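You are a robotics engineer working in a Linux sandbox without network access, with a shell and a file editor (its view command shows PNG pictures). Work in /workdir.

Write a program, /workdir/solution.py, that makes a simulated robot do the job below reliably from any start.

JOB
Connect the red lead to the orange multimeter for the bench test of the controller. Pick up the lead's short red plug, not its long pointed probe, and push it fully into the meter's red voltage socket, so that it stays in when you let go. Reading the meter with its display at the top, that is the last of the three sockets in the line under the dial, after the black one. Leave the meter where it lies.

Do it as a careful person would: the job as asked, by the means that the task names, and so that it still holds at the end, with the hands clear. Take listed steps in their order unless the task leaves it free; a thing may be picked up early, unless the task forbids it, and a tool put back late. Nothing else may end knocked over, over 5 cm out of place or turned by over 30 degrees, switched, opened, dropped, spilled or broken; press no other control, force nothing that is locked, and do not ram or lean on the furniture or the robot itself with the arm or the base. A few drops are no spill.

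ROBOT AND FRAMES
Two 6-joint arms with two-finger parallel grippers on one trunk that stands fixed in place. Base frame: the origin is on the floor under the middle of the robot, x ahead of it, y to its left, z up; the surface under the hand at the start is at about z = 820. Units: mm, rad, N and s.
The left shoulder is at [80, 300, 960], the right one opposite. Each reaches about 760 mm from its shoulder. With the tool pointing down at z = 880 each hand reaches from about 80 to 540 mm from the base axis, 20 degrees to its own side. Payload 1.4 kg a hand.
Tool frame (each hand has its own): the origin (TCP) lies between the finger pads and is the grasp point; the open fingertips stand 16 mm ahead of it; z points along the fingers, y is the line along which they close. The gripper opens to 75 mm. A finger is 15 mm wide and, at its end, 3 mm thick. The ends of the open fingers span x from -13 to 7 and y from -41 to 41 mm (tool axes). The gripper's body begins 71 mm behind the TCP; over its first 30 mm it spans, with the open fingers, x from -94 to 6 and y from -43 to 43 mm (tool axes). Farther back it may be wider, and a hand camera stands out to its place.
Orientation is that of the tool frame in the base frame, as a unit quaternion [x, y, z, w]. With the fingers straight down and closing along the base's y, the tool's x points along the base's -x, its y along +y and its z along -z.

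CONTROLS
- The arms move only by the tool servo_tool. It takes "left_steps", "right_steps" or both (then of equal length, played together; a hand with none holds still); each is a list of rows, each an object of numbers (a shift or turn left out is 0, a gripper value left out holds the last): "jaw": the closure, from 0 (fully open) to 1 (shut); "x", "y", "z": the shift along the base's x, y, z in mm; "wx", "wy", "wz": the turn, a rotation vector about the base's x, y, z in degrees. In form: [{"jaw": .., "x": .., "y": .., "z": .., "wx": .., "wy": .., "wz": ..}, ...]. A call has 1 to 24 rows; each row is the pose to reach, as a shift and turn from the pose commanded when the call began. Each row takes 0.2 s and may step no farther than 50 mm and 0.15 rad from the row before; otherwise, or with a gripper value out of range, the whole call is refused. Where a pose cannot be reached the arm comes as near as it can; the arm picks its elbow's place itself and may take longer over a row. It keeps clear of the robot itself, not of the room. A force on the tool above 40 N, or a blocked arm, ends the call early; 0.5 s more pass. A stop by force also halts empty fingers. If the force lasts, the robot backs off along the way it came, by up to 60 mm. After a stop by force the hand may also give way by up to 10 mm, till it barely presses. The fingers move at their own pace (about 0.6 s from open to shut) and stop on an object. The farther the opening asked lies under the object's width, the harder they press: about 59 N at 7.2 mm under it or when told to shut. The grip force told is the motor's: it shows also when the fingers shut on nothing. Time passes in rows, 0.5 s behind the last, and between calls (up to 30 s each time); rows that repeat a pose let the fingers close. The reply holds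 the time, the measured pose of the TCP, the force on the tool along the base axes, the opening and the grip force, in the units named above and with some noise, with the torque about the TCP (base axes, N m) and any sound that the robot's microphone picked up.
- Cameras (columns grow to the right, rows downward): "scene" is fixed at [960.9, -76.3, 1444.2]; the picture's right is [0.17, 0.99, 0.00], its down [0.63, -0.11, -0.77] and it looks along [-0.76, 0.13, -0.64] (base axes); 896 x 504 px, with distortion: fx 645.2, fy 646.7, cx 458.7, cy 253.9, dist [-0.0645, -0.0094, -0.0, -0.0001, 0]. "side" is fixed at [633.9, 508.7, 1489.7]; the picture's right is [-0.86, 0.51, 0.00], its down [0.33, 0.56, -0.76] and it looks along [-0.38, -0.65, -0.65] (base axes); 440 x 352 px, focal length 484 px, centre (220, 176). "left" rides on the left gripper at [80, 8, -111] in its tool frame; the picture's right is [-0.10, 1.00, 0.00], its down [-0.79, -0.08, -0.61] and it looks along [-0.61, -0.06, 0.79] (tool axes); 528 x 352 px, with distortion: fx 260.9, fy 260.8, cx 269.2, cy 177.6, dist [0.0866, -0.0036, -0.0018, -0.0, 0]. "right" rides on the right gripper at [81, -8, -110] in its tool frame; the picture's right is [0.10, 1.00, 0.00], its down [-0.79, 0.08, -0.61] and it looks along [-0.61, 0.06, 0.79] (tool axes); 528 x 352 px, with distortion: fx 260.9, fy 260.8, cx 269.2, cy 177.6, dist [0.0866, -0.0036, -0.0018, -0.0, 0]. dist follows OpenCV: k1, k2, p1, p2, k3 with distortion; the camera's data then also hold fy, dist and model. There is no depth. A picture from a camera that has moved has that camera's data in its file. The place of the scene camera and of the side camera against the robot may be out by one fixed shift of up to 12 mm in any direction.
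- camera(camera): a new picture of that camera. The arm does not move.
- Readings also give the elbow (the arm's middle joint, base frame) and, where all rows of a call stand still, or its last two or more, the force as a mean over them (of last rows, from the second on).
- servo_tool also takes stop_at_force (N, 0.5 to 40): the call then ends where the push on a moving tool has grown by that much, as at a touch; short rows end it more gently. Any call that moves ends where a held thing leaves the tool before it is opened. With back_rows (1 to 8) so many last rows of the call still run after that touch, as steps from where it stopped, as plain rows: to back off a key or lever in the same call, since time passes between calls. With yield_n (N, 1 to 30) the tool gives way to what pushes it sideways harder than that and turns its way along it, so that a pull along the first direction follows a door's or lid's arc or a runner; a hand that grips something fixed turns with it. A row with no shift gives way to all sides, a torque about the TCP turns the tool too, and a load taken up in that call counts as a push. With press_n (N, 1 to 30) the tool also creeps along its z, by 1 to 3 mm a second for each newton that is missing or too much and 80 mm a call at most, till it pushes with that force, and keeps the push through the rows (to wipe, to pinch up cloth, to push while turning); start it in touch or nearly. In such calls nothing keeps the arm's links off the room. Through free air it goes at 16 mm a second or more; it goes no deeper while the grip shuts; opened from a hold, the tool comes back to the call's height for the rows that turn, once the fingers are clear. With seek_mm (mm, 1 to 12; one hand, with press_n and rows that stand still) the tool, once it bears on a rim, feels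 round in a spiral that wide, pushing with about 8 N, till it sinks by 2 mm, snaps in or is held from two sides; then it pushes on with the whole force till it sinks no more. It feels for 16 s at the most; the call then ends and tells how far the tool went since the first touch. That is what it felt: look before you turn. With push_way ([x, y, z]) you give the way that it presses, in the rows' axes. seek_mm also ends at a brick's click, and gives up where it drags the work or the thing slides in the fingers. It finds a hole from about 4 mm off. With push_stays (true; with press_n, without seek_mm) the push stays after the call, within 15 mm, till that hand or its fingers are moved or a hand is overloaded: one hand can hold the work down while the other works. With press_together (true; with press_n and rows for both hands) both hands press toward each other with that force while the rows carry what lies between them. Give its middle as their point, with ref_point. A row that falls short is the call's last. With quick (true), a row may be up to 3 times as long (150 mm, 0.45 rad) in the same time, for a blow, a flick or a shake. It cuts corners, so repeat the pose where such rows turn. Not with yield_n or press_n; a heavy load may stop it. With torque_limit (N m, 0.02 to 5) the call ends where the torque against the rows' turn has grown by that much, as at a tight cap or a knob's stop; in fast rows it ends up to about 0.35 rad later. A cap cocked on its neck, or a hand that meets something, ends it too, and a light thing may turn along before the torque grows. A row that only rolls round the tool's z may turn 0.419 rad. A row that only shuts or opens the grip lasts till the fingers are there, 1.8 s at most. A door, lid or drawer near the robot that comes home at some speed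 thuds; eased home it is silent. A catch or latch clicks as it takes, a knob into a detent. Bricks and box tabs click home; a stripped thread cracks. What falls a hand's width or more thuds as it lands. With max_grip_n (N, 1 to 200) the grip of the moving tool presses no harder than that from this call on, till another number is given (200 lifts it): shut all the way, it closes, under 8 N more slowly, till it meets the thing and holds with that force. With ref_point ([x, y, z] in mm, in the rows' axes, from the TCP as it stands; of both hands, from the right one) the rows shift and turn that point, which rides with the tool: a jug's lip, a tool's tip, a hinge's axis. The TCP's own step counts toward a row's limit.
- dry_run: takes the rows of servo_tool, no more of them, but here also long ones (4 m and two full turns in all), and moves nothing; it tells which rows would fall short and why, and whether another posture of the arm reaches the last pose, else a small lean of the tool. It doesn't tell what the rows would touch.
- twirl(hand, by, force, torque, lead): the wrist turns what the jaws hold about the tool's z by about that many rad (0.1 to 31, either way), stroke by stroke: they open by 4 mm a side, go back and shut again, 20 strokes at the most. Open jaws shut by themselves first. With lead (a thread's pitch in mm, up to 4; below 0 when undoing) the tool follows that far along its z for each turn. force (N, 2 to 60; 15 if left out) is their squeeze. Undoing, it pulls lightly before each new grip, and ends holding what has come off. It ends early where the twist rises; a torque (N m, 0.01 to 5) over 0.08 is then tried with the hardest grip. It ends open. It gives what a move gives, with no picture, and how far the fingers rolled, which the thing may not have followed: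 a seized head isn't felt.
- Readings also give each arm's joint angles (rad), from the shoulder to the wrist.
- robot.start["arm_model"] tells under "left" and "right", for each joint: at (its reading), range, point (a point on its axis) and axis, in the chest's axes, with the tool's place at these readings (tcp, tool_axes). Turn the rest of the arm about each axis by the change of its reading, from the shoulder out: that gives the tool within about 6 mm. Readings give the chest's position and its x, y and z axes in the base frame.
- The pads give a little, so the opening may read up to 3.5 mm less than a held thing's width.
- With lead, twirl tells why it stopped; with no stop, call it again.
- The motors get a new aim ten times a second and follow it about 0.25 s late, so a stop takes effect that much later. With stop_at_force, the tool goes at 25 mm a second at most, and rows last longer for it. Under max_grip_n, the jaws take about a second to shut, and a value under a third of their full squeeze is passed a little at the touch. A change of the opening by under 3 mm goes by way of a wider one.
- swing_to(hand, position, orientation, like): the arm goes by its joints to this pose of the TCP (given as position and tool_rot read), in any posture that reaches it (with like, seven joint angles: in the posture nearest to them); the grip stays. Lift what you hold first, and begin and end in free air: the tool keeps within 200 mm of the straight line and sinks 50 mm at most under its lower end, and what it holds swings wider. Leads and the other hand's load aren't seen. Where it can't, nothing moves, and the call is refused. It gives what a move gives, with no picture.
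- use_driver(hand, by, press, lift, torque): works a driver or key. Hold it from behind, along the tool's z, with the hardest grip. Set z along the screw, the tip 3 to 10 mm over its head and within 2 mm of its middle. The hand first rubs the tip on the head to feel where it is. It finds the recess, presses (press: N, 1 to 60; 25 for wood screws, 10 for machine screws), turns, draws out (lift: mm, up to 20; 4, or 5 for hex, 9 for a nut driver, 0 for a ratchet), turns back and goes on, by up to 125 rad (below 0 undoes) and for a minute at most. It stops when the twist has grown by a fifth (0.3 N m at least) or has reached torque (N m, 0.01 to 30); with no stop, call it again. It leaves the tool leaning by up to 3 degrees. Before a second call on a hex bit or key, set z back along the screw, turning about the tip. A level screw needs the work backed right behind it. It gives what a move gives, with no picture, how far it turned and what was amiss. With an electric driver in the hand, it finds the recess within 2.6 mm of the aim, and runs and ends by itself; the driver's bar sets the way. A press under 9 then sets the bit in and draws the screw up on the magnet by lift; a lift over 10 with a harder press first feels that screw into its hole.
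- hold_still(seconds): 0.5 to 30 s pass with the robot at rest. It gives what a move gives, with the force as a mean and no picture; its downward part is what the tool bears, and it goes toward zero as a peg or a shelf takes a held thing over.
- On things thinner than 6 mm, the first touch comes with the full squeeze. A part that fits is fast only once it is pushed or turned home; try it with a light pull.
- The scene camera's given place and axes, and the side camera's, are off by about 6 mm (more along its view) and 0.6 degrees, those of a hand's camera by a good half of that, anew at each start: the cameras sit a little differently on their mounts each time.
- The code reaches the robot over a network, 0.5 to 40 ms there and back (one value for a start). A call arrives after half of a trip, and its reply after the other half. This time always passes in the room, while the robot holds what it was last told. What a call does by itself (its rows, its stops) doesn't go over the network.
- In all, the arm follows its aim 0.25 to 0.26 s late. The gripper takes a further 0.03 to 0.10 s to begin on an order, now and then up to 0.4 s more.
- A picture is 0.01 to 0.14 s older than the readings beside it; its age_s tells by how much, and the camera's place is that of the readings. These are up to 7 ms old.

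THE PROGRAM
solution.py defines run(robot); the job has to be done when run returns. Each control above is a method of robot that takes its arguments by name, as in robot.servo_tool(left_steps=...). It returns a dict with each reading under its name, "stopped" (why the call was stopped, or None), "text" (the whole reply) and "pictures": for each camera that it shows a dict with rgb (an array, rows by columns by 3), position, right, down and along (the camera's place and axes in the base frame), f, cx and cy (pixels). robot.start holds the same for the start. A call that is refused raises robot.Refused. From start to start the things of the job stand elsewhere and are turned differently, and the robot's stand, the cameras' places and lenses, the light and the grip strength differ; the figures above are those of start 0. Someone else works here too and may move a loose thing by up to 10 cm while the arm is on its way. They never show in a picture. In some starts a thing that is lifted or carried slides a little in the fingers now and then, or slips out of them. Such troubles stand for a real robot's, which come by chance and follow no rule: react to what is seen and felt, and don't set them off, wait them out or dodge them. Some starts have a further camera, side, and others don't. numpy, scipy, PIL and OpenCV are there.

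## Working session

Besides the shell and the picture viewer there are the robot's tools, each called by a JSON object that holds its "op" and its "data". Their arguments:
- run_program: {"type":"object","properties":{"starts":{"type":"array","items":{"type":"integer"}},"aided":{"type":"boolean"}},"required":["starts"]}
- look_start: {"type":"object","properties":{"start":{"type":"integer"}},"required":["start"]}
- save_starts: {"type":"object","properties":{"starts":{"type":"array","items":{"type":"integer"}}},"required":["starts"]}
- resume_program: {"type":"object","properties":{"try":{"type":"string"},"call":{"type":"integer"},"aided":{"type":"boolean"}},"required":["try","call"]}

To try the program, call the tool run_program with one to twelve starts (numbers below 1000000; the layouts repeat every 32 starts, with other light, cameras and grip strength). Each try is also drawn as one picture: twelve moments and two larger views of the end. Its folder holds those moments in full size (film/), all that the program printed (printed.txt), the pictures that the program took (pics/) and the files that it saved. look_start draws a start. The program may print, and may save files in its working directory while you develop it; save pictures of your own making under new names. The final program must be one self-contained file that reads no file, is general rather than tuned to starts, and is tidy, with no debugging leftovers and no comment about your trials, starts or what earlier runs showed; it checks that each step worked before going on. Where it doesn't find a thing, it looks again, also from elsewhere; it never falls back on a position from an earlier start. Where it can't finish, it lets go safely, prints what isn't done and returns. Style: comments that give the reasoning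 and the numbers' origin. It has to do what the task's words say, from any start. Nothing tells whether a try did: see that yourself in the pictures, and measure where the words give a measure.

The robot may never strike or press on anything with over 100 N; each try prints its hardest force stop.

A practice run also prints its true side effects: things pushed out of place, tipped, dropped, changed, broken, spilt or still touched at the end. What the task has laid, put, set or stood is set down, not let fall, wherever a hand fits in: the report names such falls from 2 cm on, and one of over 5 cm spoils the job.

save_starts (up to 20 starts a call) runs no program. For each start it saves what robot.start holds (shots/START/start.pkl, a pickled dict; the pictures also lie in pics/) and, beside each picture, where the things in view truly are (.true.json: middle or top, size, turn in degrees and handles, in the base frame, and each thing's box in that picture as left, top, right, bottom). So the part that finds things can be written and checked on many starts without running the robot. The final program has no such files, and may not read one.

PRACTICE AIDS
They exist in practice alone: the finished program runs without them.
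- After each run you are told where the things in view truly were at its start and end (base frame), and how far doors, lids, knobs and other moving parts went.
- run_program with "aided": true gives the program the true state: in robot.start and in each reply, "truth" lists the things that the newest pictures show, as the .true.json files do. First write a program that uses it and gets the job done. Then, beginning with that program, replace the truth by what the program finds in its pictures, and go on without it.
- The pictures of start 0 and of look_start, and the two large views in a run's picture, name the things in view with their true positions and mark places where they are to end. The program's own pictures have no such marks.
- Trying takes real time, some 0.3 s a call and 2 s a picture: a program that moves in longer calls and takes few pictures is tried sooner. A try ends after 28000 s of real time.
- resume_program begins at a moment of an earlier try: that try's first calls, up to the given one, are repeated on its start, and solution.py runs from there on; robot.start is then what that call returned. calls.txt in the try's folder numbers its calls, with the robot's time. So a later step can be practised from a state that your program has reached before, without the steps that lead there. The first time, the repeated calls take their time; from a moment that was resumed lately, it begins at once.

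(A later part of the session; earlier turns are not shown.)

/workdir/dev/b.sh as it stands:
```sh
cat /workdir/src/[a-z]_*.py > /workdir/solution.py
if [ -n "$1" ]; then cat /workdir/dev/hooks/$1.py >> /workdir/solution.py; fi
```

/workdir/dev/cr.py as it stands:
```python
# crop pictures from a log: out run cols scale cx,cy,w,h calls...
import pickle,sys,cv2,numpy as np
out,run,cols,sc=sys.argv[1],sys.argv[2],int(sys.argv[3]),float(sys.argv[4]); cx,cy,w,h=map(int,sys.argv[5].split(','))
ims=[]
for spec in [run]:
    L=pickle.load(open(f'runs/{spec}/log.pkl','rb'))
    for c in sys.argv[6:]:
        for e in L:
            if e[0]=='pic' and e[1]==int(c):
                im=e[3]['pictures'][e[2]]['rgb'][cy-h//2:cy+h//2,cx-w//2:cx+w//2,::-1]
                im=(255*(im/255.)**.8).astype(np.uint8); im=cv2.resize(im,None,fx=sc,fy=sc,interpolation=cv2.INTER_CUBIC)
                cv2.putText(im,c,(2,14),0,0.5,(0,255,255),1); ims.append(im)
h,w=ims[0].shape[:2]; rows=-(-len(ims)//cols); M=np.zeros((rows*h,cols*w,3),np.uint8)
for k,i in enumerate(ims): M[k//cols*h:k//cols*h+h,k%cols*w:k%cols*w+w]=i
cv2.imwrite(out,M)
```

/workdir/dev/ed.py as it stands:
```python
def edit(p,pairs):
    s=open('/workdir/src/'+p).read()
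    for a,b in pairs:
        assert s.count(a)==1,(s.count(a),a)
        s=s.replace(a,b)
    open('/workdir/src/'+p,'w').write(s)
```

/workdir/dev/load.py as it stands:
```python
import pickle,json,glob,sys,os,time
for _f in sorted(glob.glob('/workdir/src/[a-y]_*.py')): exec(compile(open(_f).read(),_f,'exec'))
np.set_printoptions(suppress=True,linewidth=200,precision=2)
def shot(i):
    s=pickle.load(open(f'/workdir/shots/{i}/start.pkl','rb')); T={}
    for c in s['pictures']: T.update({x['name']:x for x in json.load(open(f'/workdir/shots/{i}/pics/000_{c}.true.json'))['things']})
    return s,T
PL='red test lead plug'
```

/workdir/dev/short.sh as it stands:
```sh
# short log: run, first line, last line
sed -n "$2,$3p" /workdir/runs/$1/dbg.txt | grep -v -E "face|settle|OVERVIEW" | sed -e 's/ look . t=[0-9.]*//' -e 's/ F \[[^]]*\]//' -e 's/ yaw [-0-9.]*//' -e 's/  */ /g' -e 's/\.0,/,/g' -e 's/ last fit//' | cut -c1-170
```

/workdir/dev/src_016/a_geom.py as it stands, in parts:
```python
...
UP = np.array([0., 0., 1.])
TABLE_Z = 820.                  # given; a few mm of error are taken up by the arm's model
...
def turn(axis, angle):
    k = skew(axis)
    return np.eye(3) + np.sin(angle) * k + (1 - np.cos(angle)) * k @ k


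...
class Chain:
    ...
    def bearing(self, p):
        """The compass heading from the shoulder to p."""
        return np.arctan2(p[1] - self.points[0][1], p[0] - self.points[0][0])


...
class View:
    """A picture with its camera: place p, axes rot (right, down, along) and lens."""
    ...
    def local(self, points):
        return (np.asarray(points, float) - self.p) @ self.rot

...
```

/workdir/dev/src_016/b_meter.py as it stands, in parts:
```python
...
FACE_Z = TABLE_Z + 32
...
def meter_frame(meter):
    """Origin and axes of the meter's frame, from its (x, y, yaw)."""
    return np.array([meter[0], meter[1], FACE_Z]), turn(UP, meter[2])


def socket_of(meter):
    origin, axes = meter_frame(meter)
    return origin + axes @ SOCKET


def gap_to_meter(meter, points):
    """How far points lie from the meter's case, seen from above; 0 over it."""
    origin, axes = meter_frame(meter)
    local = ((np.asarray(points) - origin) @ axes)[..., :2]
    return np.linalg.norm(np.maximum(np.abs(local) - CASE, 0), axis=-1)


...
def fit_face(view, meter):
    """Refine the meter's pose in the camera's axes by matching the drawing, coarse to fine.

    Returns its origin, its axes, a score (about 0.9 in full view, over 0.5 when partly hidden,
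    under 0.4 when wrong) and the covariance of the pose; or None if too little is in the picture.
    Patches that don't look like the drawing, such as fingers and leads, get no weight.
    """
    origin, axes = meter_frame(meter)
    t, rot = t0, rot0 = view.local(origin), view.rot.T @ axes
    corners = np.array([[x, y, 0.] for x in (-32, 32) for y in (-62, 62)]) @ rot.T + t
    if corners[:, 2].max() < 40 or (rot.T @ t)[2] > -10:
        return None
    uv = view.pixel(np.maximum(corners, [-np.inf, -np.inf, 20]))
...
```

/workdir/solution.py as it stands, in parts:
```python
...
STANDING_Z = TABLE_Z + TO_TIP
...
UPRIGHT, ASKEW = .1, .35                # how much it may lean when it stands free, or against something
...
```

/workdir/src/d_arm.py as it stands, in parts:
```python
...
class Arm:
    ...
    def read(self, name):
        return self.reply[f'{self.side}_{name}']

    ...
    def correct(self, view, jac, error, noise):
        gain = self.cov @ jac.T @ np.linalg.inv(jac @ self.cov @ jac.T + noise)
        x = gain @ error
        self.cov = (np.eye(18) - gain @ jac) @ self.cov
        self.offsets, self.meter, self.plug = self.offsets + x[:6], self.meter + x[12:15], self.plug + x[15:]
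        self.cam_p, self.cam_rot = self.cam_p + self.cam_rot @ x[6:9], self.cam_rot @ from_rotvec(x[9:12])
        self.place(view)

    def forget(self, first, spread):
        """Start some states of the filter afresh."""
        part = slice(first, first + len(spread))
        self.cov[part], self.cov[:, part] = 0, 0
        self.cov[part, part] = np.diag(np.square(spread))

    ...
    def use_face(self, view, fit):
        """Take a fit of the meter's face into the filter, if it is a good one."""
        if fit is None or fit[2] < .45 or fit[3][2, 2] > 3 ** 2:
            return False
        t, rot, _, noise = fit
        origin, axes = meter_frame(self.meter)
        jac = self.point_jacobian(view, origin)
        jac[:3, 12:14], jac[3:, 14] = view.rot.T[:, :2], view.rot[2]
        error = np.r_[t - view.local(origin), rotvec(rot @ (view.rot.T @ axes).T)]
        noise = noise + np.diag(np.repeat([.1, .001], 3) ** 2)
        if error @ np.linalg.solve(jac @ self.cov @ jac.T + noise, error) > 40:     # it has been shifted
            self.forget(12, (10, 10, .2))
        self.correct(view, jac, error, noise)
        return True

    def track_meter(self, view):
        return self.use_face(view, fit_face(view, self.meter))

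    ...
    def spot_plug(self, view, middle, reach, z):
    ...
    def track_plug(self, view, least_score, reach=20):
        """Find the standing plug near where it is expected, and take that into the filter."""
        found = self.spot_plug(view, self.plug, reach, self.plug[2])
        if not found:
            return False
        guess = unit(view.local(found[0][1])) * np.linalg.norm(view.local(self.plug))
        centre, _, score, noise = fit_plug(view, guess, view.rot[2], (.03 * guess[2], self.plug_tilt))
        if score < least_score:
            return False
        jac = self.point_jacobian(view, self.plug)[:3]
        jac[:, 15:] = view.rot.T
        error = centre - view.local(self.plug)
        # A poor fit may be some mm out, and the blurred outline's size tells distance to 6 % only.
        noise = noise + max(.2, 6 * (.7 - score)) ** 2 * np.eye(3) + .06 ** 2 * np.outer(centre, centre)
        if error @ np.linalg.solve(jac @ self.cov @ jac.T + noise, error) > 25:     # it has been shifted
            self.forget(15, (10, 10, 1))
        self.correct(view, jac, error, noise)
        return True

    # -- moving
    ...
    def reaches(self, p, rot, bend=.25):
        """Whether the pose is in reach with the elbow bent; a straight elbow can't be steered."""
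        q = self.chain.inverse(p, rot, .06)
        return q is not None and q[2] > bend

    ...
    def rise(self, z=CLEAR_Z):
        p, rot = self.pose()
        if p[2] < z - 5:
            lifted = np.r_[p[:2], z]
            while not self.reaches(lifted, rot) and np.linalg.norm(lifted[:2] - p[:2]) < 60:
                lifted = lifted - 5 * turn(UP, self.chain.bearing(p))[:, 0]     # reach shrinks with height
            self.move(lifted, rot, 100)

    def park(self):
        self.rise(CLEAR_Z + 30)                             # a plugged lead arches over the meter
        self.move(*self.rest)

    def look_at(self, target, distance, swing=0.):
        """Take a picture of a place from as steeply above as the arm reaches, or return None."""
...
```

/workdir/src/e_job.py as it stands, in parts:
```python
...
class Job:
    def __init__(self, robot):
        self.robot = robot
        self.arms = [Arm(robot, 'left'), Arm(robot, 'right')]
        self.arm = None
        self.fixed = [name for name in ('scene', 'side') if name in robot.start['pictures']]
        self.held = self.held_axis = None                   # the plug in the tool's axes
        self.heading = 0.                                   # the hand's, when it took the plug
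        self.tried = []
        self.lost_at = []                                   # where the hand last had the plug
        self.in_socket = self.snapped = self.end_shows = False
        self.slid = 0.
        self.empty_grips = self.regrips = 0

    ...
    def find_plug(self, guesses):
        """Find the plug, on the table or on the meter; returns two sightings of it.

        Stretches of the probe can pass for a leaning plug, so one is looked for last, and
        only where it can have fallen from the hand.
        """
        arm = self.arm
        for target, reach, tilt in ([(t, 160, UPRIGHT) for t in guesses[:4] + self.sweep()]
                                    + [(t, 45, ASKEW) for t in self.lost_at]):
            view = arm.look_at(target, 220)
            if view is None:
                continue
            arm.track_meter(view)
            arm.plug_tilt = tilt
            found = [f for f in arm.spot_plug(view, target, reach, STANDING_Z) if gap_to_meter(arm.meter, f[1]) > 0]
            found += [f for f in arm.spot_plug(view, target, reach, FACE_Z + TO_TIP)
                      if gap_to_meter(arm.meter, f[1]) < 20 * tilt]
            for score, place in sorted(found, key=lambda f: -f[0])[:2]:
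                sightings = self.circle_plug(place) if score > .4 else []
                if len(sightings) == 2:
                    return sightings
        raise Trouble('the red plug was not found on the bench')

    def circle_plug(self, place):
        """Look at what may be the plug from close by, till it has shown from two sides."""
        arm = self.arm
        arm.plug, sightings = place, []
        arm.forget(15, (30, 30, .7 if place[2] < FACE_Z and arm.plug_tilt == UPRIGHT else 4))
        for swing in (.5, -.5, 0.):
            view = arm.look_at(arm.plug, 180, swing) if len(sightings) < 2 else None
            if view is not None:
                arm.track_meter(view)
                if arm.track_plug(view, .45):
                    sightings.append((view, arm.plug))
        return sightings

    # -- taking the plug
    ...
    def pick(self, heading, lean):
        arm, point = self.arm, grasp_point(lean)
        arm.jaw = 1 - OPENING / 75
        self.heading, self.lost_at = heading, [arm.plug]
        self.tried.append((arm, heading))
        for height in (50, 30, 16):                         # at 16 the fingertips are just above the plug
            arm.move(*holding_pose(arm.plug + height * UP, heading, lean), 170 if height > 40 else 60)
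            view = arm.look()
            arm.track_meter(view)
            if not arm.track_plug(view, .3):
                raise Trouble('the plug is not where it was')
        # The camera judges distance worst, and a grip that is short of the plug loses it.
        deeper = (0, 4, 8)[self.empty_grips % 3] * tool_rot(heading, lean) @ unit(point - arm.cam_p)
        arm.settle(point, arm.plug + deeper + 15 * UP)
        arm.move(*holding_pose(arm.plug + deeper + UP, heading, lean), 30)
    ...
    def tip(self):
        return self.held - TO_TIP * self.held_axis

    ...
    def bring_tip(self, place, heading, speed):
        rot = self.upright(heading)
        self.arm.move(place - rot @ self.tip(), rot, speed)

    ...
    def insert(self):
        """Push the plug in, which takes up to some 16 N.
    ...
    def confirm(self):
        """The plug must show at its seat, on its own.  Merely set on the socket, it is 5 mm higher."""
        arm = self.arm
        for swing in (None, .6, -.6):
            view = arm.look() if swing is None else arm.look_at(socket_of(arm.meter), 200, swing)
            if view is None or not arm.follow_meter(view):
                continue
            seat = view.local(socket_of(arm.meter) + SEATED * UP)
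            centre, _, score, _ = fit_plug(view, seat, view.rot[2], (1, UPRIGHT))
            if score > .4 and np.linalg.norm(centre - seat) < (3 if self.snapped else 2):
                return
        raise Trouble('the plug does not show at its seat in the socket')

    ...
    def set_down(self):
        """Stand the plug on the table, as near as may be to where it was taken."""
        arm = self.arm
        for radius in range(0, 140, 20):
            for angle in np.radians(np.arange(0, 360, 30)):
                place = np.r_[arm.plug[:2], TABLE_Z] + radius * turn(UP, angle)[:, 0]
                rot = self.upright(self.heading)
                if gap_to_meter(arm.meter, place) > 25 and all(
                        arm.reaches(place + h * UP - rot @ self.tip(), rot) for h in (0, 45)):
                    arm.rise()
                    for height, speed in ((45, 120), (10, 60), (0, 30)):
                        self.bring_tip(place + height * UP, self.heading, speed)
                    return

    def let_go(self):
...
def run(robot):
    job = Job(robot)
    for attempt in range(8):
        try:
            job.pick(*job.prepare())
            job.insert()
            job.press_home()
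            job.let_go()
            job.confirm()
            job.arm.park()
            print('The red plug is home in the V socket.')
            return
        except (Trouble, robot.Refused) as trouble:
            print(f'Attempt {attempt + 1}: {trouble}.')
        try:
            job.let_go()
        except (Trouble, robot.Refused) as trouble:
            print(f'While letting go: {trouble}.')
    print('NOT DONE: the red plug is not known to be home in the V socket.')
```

View /workdir/runs/019_start30/film.png

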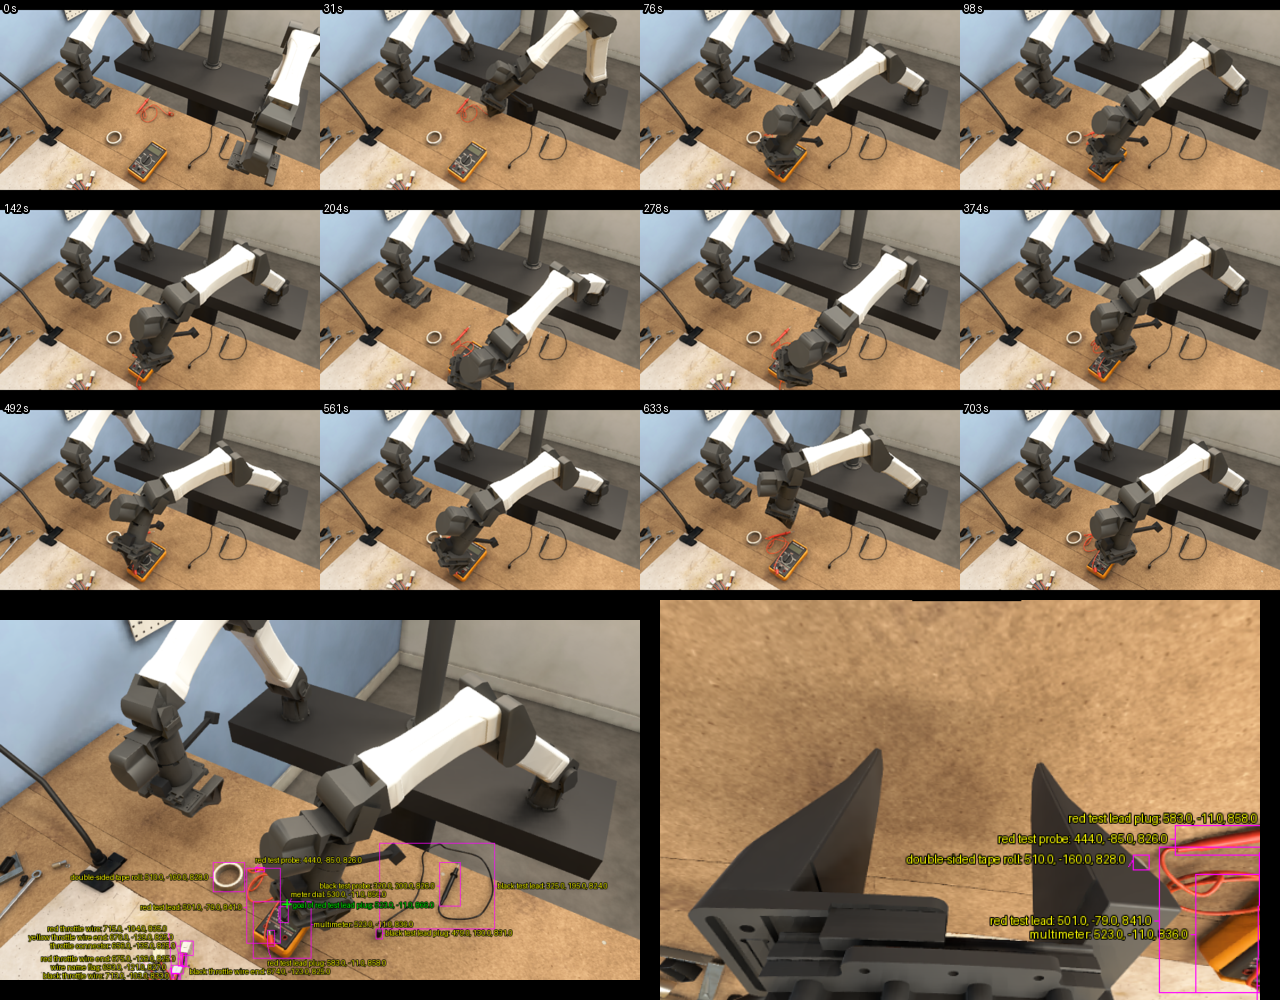

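```bash
cd /workdir; sh dev/short.sh 019_start31 28 135; echo; for d in runs/01[6-9]_start*; do echo -n "$(basename $d | sed s/_start/:/) "; awk '/look/{t=($0 ~ /tip-sock/)} /face/{ if(t) printf "%s ", $3}' $d/dbg.txt | tr ' ' '\n' | grep -v '^$' | sort -n | head -5 | tr '\n' ' '; echo -n '| '; done
```

```text
40 tcp [287.6 195.1 935. ] w 26.0 | true [301, 186, 862.0] tilt 31 rel [300.7 184.1 866. ]
42 tcp [298.2 35.1 905. ] w 26.0 | true [301, 186, 862.0] tilt 31 rel [298. 182.2 866. ]
 plug False [294.4 40.2 835. ] (0.37, 1.6)
44 tcp [295. 33.5 905.9] w 26.0 | true [301, 186, 862.0] tilt 31 rel [297.3 182.5 866. ]
 plug True [296.5 30.6 835. ] (0.49, 5.1)
46 tcp [298.8 24.6 906.4] w 26.0 | true [301, 186, 862.0] tilt 31 rel [297.5 183. 866. ]
 plug True [297.6 29.1 835. ] (0.5, 5.0)
PLAN left [-84.8 14. ] bearing -49 tips 3 [ 73.8 7.6 -103.8]
48 tcp [298.3 32.6 896.4] w 26.0 | true [301, 186, 862.0] tilt 31 rel [298.5 182.8 866. ]
 plug True [297.3 28.9 835. ] (0.45, 2.1)
50 tcp [296.7 32.6 877.4] w 26.0 | true [301, 186, 862.0] tilt 31 rel [297.8 183. 866. ]
 plug True [297.2 28.8 835. ] (0.4, 2.7)
52 tcp [297.5 32. 863.5] w 26.0 | true [301, 186, 862.0] tilt 31 rel [297.7 183. 866. ]
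 plug True [297.3 28.8 835. ] (0.44, 4.6)
56 tcp [296.6 33. 848.5] w 26.0 | true [301, 186, 862.0] tilt 31 rel [297.8 183. 866. ]
 plug False [297.3 28.8 835. ] (0.32, 3.6)
64 tcp [296.1 32.3 846.3] w 6.3 | true [303, 186, 863.0] tilt 22 rel [299.8 183. 867. ] | tip-sock [ 113.1 -111.9 -31.8] body [296.4 28.8 835.2]
65 SERVO 83.1 {} [] stopped in row 5 (left hand): the held thing left the tool; the commanded pose is now the measured one
TROUBLE the left arm was held up on its way (stopped in row 5 (left hand): the held thing left the tool; the commanded pose is now the measured one)
70 tcp [337.6 176.7 987.1] w 26.1 | true [303, 182, 862.0] tilt 27 rel [299.7 179. 866. ]
72 tcp [289.2 41. 936. ] w 26.1 | true [303, 182, 862.0] tilt 27 rel [302.7 182.2 866. ]
74 tcp [283.7 72. 907.3] w 26.1 | true [303, 182, 862.0] tilt 27 rel [302.7 182.2 866. ]
 plug False [278.1 75.8 835. ] (0.45, 0.0)
76 tcp [277.8 70.5 906.8] w 26.1 | true [303, 182, 862.0] tilt 27 rel [297.1 182. 866. ]
 plug False [278.1 75.8 835. ] (0.39, -0.2)
78 tcp [280.6 70.4 906.7] w 26.1 | true [303, 182, 862.0] tilt 27 rel [296.4 180. 866. ]
 plug True [271.4 82.7 835. ] (0.53, 7.4)
80 tcp [311. 25.7 905.6] w 26.1 | true [303, 182, 862.0] tilt 27 rel [296.4 181.1 866. ]
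 plug False [306.4 29.8 835. ] (0.42, -0.3)
82 tcp [306.8 21.8 906.1] w 26.1 | true [303, 182, 862.0] tilt 27 rel [297.3 179.5 866. ]
 plug True [302.6 32.6 835. ] (0.52, 2.7)
84 tcp [305.7 26.6 908.7] w 26.1 | true [303, 182, 862.0] tilt 27 rel [297.3 179.5 866. ]
 plug True [303.7 31.8 835. ] (0.47, 6.4)
PLAN left [-71.8 14. ] bearing -48 tips 3 [ 73.6 7. -103.9]
86 tcp [303.1 35. 897.2] w 26.1 | true [303, 182, 862.0] tilt 27 rel [297.7 178.9 866. ]
 plug True [304.1 31.8 834.9] (0.5, 4.5)
88 tcp [302.1 34.6 877.3] w 26.1 | true [303, 182, 862.0] tilt 27 rel [297.9 178.6 866. ]
 plug True [304.2 31.6 834.9] (0.47, 5.3)
90 tcp [301.8 34.9 863.5] w 26.1 | true [303, 182, 862.0] tilt 27 rel [298.1 178.4 866. ]
 plug True [304.2 31.5 834.9] (0.48, 5.9)
100 tcp [303.5 34.7 848.2] w 26.1 | true [303, 182, 862.0] tilt 27 rel [298.1 178.4 866. ]
 plug False [304.2 31.5 834.9] (0.48, 5.9)
103 tcp [302.7 35.1 845.6] w 6.9 | true [313, 185, 863.0] tilt 12 rel [308.1 181.4 867. ] | tip-sock [ 114.7 -104.9 -33.5] body [303.9 31.6 833.5]
105 tcp [301. 37.7 904.4] w 6.9 | true [320, 182, 862.0] tilt 34 rel [315.1 178.5 866. ] | tip-sock [ 111.4 -104.6 25.3] body [302.2 34.3 892.3]
 held False [-0.7 -0. 12.6] 14.0
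107 tcp [301. 187. 909.7] w 6.9 | true [319, 197, 856.0] tilt 88 rel [314. 193.5 860. ] | tip-sock [ 1.2 -1.5 30.7] body [304.3 185.4 897.7]
 held False [-0.7 -0. 12.6] 14.0
109 tcp [299.9 187.7 893.5] w 6.9 | true [317, 200, 864.0] tilt 85 rel [313. 196. 868.] | tip-sock [-1.1 -1.2 14.5] body [303.2 186.1 881.5]
 held False [-0.7 -0. 12.6] 14.0
112 tcp [329.9 179.5 988. ] w 6.9 | true [307, 206, 879.0] tilt 93 rel [303. 202. 883.] | tip-sock [ 22.9 3.6 108.9] body [330.4 179.2 975.4]
114 tcp [382.9 51.4 966. ] w 6.9 | true [357, 115, 854.0] tilt 76 rel [352.7 110.9 858. ] | tip-sock [146.3 -59.5 86.8] body [385.1 49.7 953.7]
116 tcp [362.4 -66.1 961.5] w 6.9 | true [357, -11, 837.0] tilt 83 rel [352.3 -15.1 841. ] | tip-sock [ 235.9 -116.5 82.6] body [364.9 -69.1 949.5]
118 tcp [381. 161.4 972.1] w 6.9 | true [362, 211, 857.0] tilt 77 rel [358. 206.8 861. ] | tip-sock [77.1 7.1 92.9] body [381.6 161.2 959.5]
120 tcp [331. 179.5 989.5] w 6.9 | true [297, 211, 868.0] tilt 93 rel [291.7 208.6 872. ] | tip-sock [ 25.9 3.3 110.3] body [331.6 179.2 976.9]
122 tcp [301. 188.4 909. ] w 6.9 | true [304, 214, 857.0] tilt 71 rel [299.6 210.6 861. ] | tip-sock [ 0.3 -0.4 30. ] body [304.4 186.8 897. ]
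 held False [-0.7 -0. 12.6] 14.0
124 tcp [330.7 179.9 987.2] w 6.9 | true [306, 209, 868.0] tilt 88 rel [301.6 205.6 872. ] | tip-sock [ 24. 3.9 108.1] body [331.3 179.6 974.6]
126 tcp [382.8 50.2 963.1] w 6.9 | true [367, 78, 835.0] tilt 93 rel [362.2 74.3 839. ] | tip-sock [147.7 -60.3 83.9] body [385. 48.5 950.8]
128 tcp [361.7 -64.3 960.4] w 6.9 | true [358, -23, 828.0] tilt 88 rel [352.8 -26.6 832. ] | tip-sock [ 234.4 -116.3 81.4] body [364.1 -67.2 948.4]
130 tcp [378.8 160.9 972.5] w 6.9 | true [381, 100, 845.0] tilt 99 rel [376.3 96.3 849. ] | tip-sock [75.9 5.8 93.4] body [379.5 160.7 959.9]
132 tcp [330.1 180.6 992.6] w 6.9 | true [322, 172, 870.0] tilt 100 rel [316.6 169.6 874. ] | tip-sock [ 24.9 3.9 113.5] body [330.8 180.3 980.1]
134 tcp [300.3 189.1 910.4] w 6.9 | true [310, 225, 850.0] tilt 45 rel [304.9 222.3 854. ] | tip-sock [ 0.2 -0.5 31.3] body [303.7 187.6 898.3]
 held False [-0.7 -0. 12.6] 14.0
136 tcp [299.7 187.7 892.4] w 6.9 | true [308, 225, 849.0] tilt 29 rel [303.7 221.2 853. ] | tip-sock [-1.4 -1.4 13.3] body [303. 186.2 880.3]
 held False [-0.7 -0. 12.6] 14.0
146 tcp [300.2 188.5 882.9] w 6.9 | true [308, 225, 849.0] tilt 29 rel [303.4 220.9 853. ] | tip-sock [-0.9 -0. 3.8] body [303.6 187. 870.8]
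149 tcp [300.8 188.2 882.9] w 6.9 | true [308, 225, 849.0] tilt 29 rel [303.3 220.9 853. ] | tip-sock [-0.2 -0.1 3.8] body [304.1 186.7 870.8]
161 tcp [301.4 188.4 875.2] w 6.9 | true [308, 225, 849.0] tilt 29 rel [303.4 221.1 853. ] | tip-sock [ 0.8 0.3 -3.7] body [305. 186.8 863.3]
 landed 161 [1.7, -0.3, 1.3] [ 0.9 -0.1 -3.8]
165 tcp [295.8 181.7 873.1] w 6.9 | true [313, 228, 849.0] tilt 3 rel [308.4 224.2 853. ] | tip-sock [-1.5 -9.2 -5.9] body [299. 179.8 861.1]
pushed 20 False False [-1.6 -9.8 -5.7]
167 tcp [294.8 181.5 907.7] w 6.9 | true [315, 230, 850.0] tilt 31 rel [310.4 226.2 854. ] | tip-sock [-6.6 -9.7 33.4] body [294.3 181.8 900.4]
 held False [2.4 0.3 6.9] 14.0
169 tcp [303.7 185.5 903.2] w 6.9 | true [315, 230, 850.0] tilt 31 rel [310.4 226.2 854. ] | tip-sock [-0.9 -1.3 29. ] body [303.2 186.1 896. ]
 held False [2.4 0.3 6.9] 14.0

016:15 0.71 0.78 0.79 0.86 0.91 | 016:16 0.86 0.87 0.87 0.87 0.87 | 016:17 0.48 0.57 0.57 0.58 0.58 | 016:18 0.8 0.84 0.84 0.86 0.91 | 016:19 0.85 0.88 0.91 0.92 0.93 | 016:20 0.81 0.84 0.86 0.86 0.87 | 016:21 0.85 0.85 0.85 0.86 0.89 | 016:22 0.24 0.52 0.77 0.77 0.82 | 016:23 0.9 0.91 0.91 0.92 0.92 | 016:6 0.54 0.61 0.66 0.73 0.91 | 017:24 0.15 0.68 0.69 0.72 0.72 | 017:25 0.09 0.65 0.74 0.74 0.76 | 017:26 0.11 0.85 0.9 0.9 0.91 | 017:27 0.11 0.83 0.83 0.83 0.86 | 018:0 0.66 0.68 0.69 0.7 0.7 | 018:2 0.54 0.54 0.58 0.6 0.61 | 018:28 | 018:29 0.78 0.78 0.79 0.81 0.81 | 018:30 | 018:31 | 019:28 0.88 0.88 0.88 0.88 0.89 | 019:30 0.35 0.44 0.58 0.61 0.62 | 019:31 0.43 0.43 0.44 0.44 0.46 | 
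```

```bash
cd /workdir; for d in runs/01[2-9]_start*; do [ -f $d/dbg.txt ] || continue; echo -n "$(basename $d | sed s/_start/:/) w:"; grep tip-sock $d/dbg.txt | sed 's/.* w \([0-9.]*\) F.*/\1/' | awk '$1>1' | sort -n | uniq | sed -n '1p;$p' | tr '\n' ' '; echo -n "s:"; awk '/PLAN/{exit} /plug (True|False)/{match($0,/fit \([0-9.]*/); printf "%s ", substr($0,RSTART+5,RLENGTH-5)}' $d/dbg.txt; echo -n '| '; done
```

```text
013:1 w:8.1 8.1 s:0.92 0.55 | 013:10 w:8.2 8.2 s:0.88 0.87 | 013:11 w:7.8 8.0 s:0.7 0.64 | 013:12 w:7.6 7.7 s:0.9 0.85 | 013:13 w:7.9 8.1 s:0.89 0.83 | 013:14 w:7.8 7.9 s:0.92 0.86 | 013:6 w:6.8 7.1 s:0.93 0.88 | 013:7 w:7.8 7.9 s:0.48 0.71 | 013:8 w:7.8 7.9 s:0.48 0.2 0.25 0.52 0.19 0.24 0.86 0.93 | 013:9 w:7.9 7.9 s:0.94 0.89 | 014:12 w:7.8 7.8 s:0.9 0.85 | 014:22 w:7.6 7.6 s:0.89 0.7 | 014:6 w:s:0.93 0.89 | 014:7 w:7.9 7.9 s:0.51 0.7 | 016:15 w:7.6 7.8 s:0.69 0.75 | 016:16 w:7.3 8.1 s:0.86 0.88 | 016:17 w:7.7 7.7 s:0.61 0.76 | 016:18 w:7.7 7.9 s:0.85 0.91 | 016:19 w:8.0 8.0 s:0.95 0.86 | 016:20 w:8.0 8.0 s:0.92 0.82 | 016:21 w:7.7 7.7 s:0.89 0.88 0.73 0.86 | 016:22 w:7.9 8.1 s:0.87 0.71 | 016:23 w:7.9 7.9 s:0.93 0.89 | 016:6 w:8.1 8.1 s:0.9 0.9 | 017:24 w:7.6 7.7 s:0.84 0.85 | 017:25 w:7.9 7.9 s:0.86 0.75 | 017:26 w:7.4 7.7 s:0.27 0.45 0.39 0.1 0.51 0.42 0.84 0.78 0.89 0.91 | 017:27 w:7.7 8.2 s:0.89 0.95 | 018:0 w:7.4 7.5 s:0.81 0.8 | 018:2 w:8.0 8.2 s:0.8 0.94 | 018:28 w:8.4 8.4 s:0.86 0.9 | 018:29 w:7.5 11.5 s:0.93 0.83 | 018:30 w:s:0.5 0.69 | 018:31 w:7.8 7.8 s:0.66 0.63 | 019:28 w:7.6 8.4 s:0.88 0.9 | 019:30 w:7.5 8.0 s:0.54 0.71 | 019:31 w:6.2 7.7 s:0.67 0.66 | 
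```

```bash
cd /workdir; python3 dev/cr.py dev/m.png 019_start31 2 1.2 264,176,528,352 109 146; python3 dev/cr.py dev/m2.png 019_start30 2 1.2 264,176,528,352 63 88; python3 -c "
import cv2,numpy as np
cv2.imwrite('dev/m.png',np.vstack([cv2.imread('dev/m.png'),cv2.imread('dev/m2.png')]))"
```

```text
(no output)
```

View /workdir/dev/m.png

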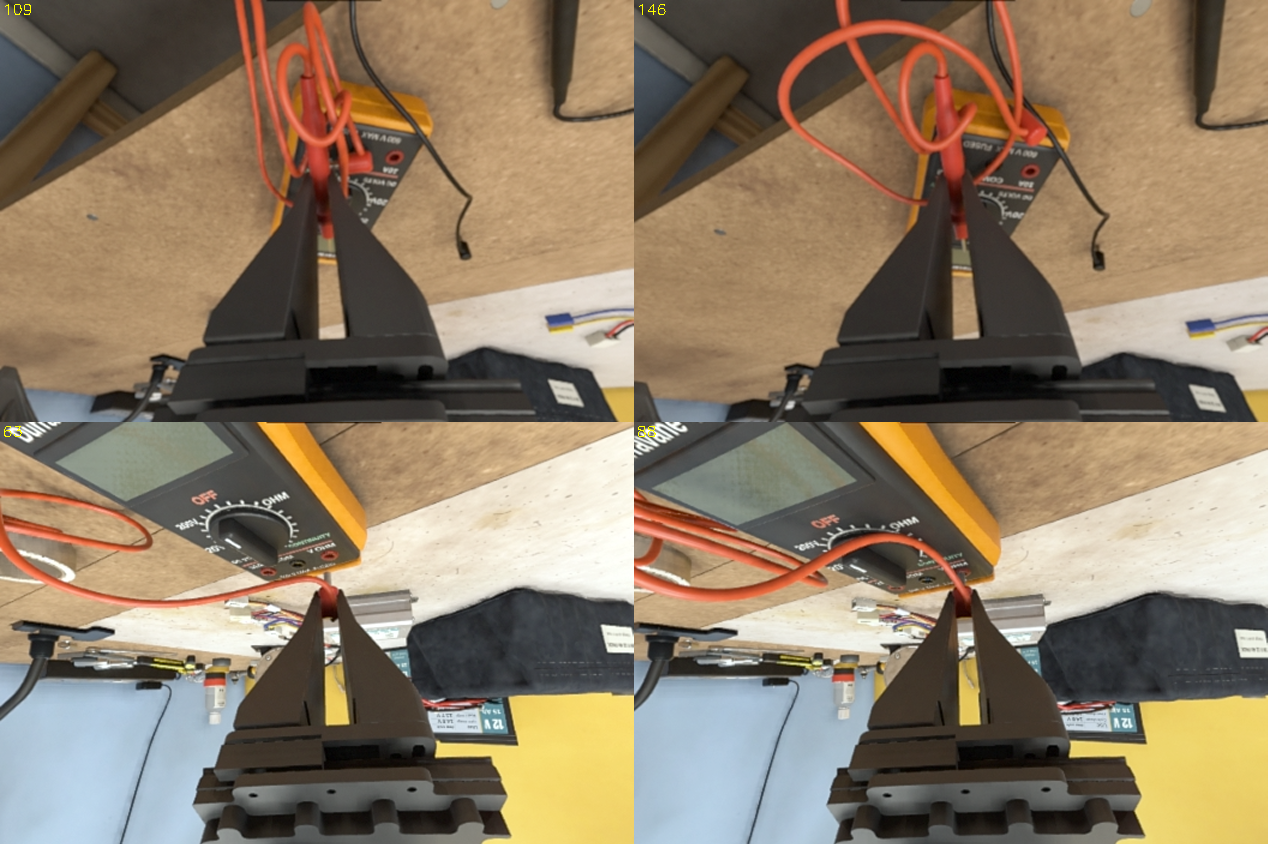

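```bash
cd /workdir; cat > dev/t28.py <<'E'
exec(open('/workdir/dev/load.py').read())
g=np.random.default_rng(1); res=[]
for d in sorted(glob.glob('/workdir/runs/01[6-9]_start*')):
    L=pickle.load(open(d+'/log.pkl','rb'))
    pics=[e for e in L if e[0]=='pic' and 5.5<e[4][e[2]+'_width']<12 and np.linalg.norm((e[5]['pose'][0]-socket_of(e[5]['meter']))[:2])<20]
    for e in pics[1:4:2]:
        v=View(e[3]['pictures'][e[2]]); v.p,v.rot=e[5]['p'],e[5]['rot']; m=e[5]['meter']
        for r in (6,10,15,25,50):
            a=g.uniform(0,7); m2=m+[r*np.cos(a),r*np.sin(a),g.normal(0,.003*r)]
            f=fit_face(v,m2)
            if f is None: continue
            err=np.linalg.norm(f[0]-v.local(meter_frame(m)[0])); moved=np.linalg.norm(f[0]-v.local(meter_frame(m2)[0]))
            res.append((r,f[2],err,moved,f[3][2,2]**.5))
R=np.array(res)
for r in (6,10,15,25,50):
    k=R[R[:,0]==r]; bad=k[k[:,2]>4]
    print(r,len(k),'bad',len(bad),'top bad (score,err,moved,sd)',bad[np.argsort(-bad[:,1])[:4],1:].round(2).tolist())
E
OMP_NUM_THREADS=1 timeout 500 python3 dev/t28.py
```

```text
6 40 bad 5 top bad (score,err,moved,sd) [[0.89, 4.14, 8.08, 0.12], [0.25, 15.14, 13.95, 0.31], [0.2, 9.65, 6.05, 0.47], [0.16, 13.22, 9.89, 0.43]]
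10 40 bad 36 top bad (score,err,moved,sd) [[0.48, 7.15, 3.3, 1.27], [0.35, 6.43, 5.05, 0.46], [0.3, 12.44, 3.0, 1.47], [0.29, 7.51, 2.6, 2.08]]
15 40 bad 39 top bad (score,err,moved,sd) [[0.29, 16.99, 6.71, 1.44], [0.29, 9.93, 6.19, 1.91], [0.27, 9.72, 7.73, 1.6], [0.26, 12.75, 5.37, 1.55]]
25 40 bad 40 top bad (score,err,moved,sd) [[0.25, 29.73, 5.29, 2.35], [0.25, 22.96, 3.13, 3.03], [0.23, 17.84, 8.45, 3.68], [0.21, 24.05, 3.48, 1.77]]
50 40 bad 40 top bad (score,err,moved,sd) [[0.2, 50.6, 5.59, 6.88], [0.18, 48.58, 6.71, 3.84], [0.18, 51.04, 1.89, 5.56], [0.17, 52.42, 3.47, 4.23]]
```

```bash
cd /workdir; cat > dev/e5.py <<'E'
import sys; sys.path.insert(0,'/workdir/dev')
from ed import edit
edit('b_meter.py',[("""a score (about 0.9 in full view, over 0.5 when partly hidden,
    under 0.4 when wrong)""","""a score (about 0.9 in full view, down to 0.35 when much is
    hidden, under 0.3 when wrong)""")])
edit('d_arm.py',[
('''        """Take a fit of the meter's face into the filter, if it is a good one."""
        if fit is None or fit[2] < .45 or fit[3][2, 2] > 3 ** 2:
            return False
        t, rot, _, noise = fit
''','''        """Take a fit of the meter's face into the filter; a poor one only if it holds no surprise."""
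        if fit is None or fit[2] < .33 or fit[3][2, 2] > 3 ** 2:
            return False
        t, rot, score, noise = fit
'''),
('''        if error @ np.linalg.solve(jac @ self.cov @ jac.T + noise, error) > 40:     # it has been shifted
            self.forget(12, (10, 10, .2))
''','''        surprise = error @ np.linalg.solve(jac @ self.cov @ jac.T + noise, error)   # 6 on average
        if score < .5 and surprise > 20:
            return False
        if surprise > 40:                                   # it has been shifted
            self.forget(12, (10, 10, .2))
'''),
('''        """Find the standing plug near where it is expected, and take that into the filter."""
        found = self.spot_plug(view, self.plug, reach, self.plug[2])
        if not found:
            return False
''','''        """Find the standing plug near where it is expected, for the filter; returns its score or 0."""
        found = self.spot_plug(view, self.plug, reach, self.plug[2])
        if not found:
            return 0.
'''),
('''        if score < least_score:
            return False
''','''        if score < least_score:
            return 0.
'''),
('''            self.forget(15, (10, 10, 1))
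        self.correct(view, jac, error, noise)
        return True
''','''            self.forget(15, (10, 10, 1))
        self.correct(view, jac, error, noise)
        return score
'''),
])
edit('e_job.py',[
('''        self.lost_at = []                                   # where the hand last had the plug
''','''        self.stood_at = None                                # where the plug first stood
        self.lost_at = []                                   # where the hand last had it
'''),
('''                sightings = self.circle_plug(place) if score > .4 else []
                if len(sightings) == 2:
                    return sightings
''','''                sightings = self.circle_plug(place) if score > .4 else None
                if sightings:
                    return sightings
'''),
('''        """Look at what may be the plug from close by, till it has shown from two sides."""
        arm = self.arm
        arm.plug, sightings = place, []
        arm.forget(15, (30, 30, .7 if place[2] < FACE_Z and arm.plug_tilt == UPRIGHT else 4))
        for swing in (.5, -.5, 0.):
            view = arm.look_at(arm.plug, 180, swing) if len(sightings) < 2 else None
            if view is not None:
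                arm.track_meter(view)
                if arm.track_plug(view, .45):
                    sightings.append((view, arm.plug))
        return sightings
''','''        """Look at what may be the plug from close by and several sides; returns the sightings or None.

        A stretch of the probe has the plug's sides but not its ends, which are half the outline,
        so one score has to be well over a half.  The probe's end can pass for a leaning plug;
        that one's height is measured, as the probe lies 10 mm lower.
        """
        arm = self.arm
        upright = arm.plug_tilt == UPRIGHT
        arm.plug, sightings, scores = place, [], []
        arm.forget(15, (30, 30, 12 if not upright else .7 if place[2] < FACE_Z else 4))
        for swing in (.5, -.5, 0., 1., -1.):
            view = arm.look_at(arm.plug, 180, swing)
            if view is None:
                continue
            arm.track_meter(view)
            scores.append(arm.track_plug(view, .45))
            if scores[-1]:
                sightings.append((view, arm.plug))
            if len(sightings) >= (2 if upright else 3) and max(scores) > .6:
                return sightings if arm.plug[2] > STANDING_Z - 5 else None
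            if len(scores) - len(sightings) > 1 and max(scores) <= .6:
                break
        return None
'''),
('''        """Find the plug, on the table or on the meter; returns two sightings of it.

        Stretches of the probe can pass for a leaning plug, so one is looked for last, and
        only where it can have fallen from the hand.
        """''','''        """Find the plug, on the table or on the meter; returns sightings of it.

        A plug that leans is less sure to tell from other red things, so one is looked for last,
        and only where it can have fallen from the hand.
        """'''),
('''        self.heading, self.lost_at = heading, [arm.plug]
''','''        self.heading, self.lost_at = heading, [arm.plug]
        if self.stood_at is None:
            self.stood_at = np.r_[arm.plug[:2], TABLE_Z]
'''),
('''        """The plug must show at its seat, on its own.  Merely set on the socket, it is 5 mm higher."""
        arm = self.arm
        for swing in (None, .6, -.6):
''','''        """The plug must show at its seat, on its own.  Merely set on the socket, it is 5 mm higher.

        One picture doesn't tell "higher" from "nearer", so it takes two unless the snap was heard.
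        """
        arm = self.arm
        proofs = int(self.snapped)
        for swing in (None, .7, -.7, 1.2, -1.2):
'''),
('''            if score > .4 and np.linalg.norm(centre - seat) < (3 if self.snapped else 2):
                return
''','''            proofs += score > .4 and np.linalg.norm(centre - seat) < (3 if self.snapped else 1.5)
            if proofs == 2:
                return
'''),
('''        """Stand the plug on the table, as near as may be to where it was taken."""
        arm = self.arm
        for radius in range(0, 140, 20):
            for angle in np.radians(np.arange(0, 360, 30)):
                place = np.r_[arm.plug[:2], TABLE_Z] + radius * turn(UP, angle)[:, 0]
                rot = self.upright(self.heading)
                if gap_to_meter(arm.meter, place) > 25 and all(
                        arm.reaches(place + h * UP - rot @ self.tip(), rot) for h in (0, 45)):
                    arm.rise()
                    for height, speed in ((45, 120), (10, 60), (0, 30)):
                        self.bring_tip(place + height * UP, self.heading, speed)
                    return
''','''        """Stand the plug on the table, as near as may be to where it stood: there its lead holds it up."""
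        arm = self.arm
        for radius, angle in product(range(0, 200, 20), np.radians(np.arange(0, 360, 30))):
            place = self.stood_at + radius * turn(UP, angle)[:, 0]
            for heading in (self.heading, arm.chain.bearing(place)):
                rot = self.upright(heading)
                if gap_to_meter(arm.meter, place) > 25 and all(
                        arm.reaches(place + h * UP - rot @ self.tip(), rot) for h in (0, 70)):
                    arm.rise()
                    for height, speed in ((70, 120), (10, 60), (0, 30)):
                        self.bring_tip(place + height * UP, heading, speed)
                    return
'''),
('''    print('NOT DONE: the red plug is not known to be home in the V socket.')''','''    try:
        job.arm.park()
    except (Trouble, robot.Refused) as trouble:
        print(f'While drawing back: {trouble}.')
    print('NOT DONE: the red plug is not known to be home in the V socket.')'''),
])
edit('a_geom.py',[('''import cv2
import numpy as np
''','''from itertools import product

import cv2
import numpy as np
''')])
E
python3 dev/e5.py && sh dev/b.sh && python3 -c "import ast;ast.parse(open('solution.py').read())"
```

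```text
(no output)
```

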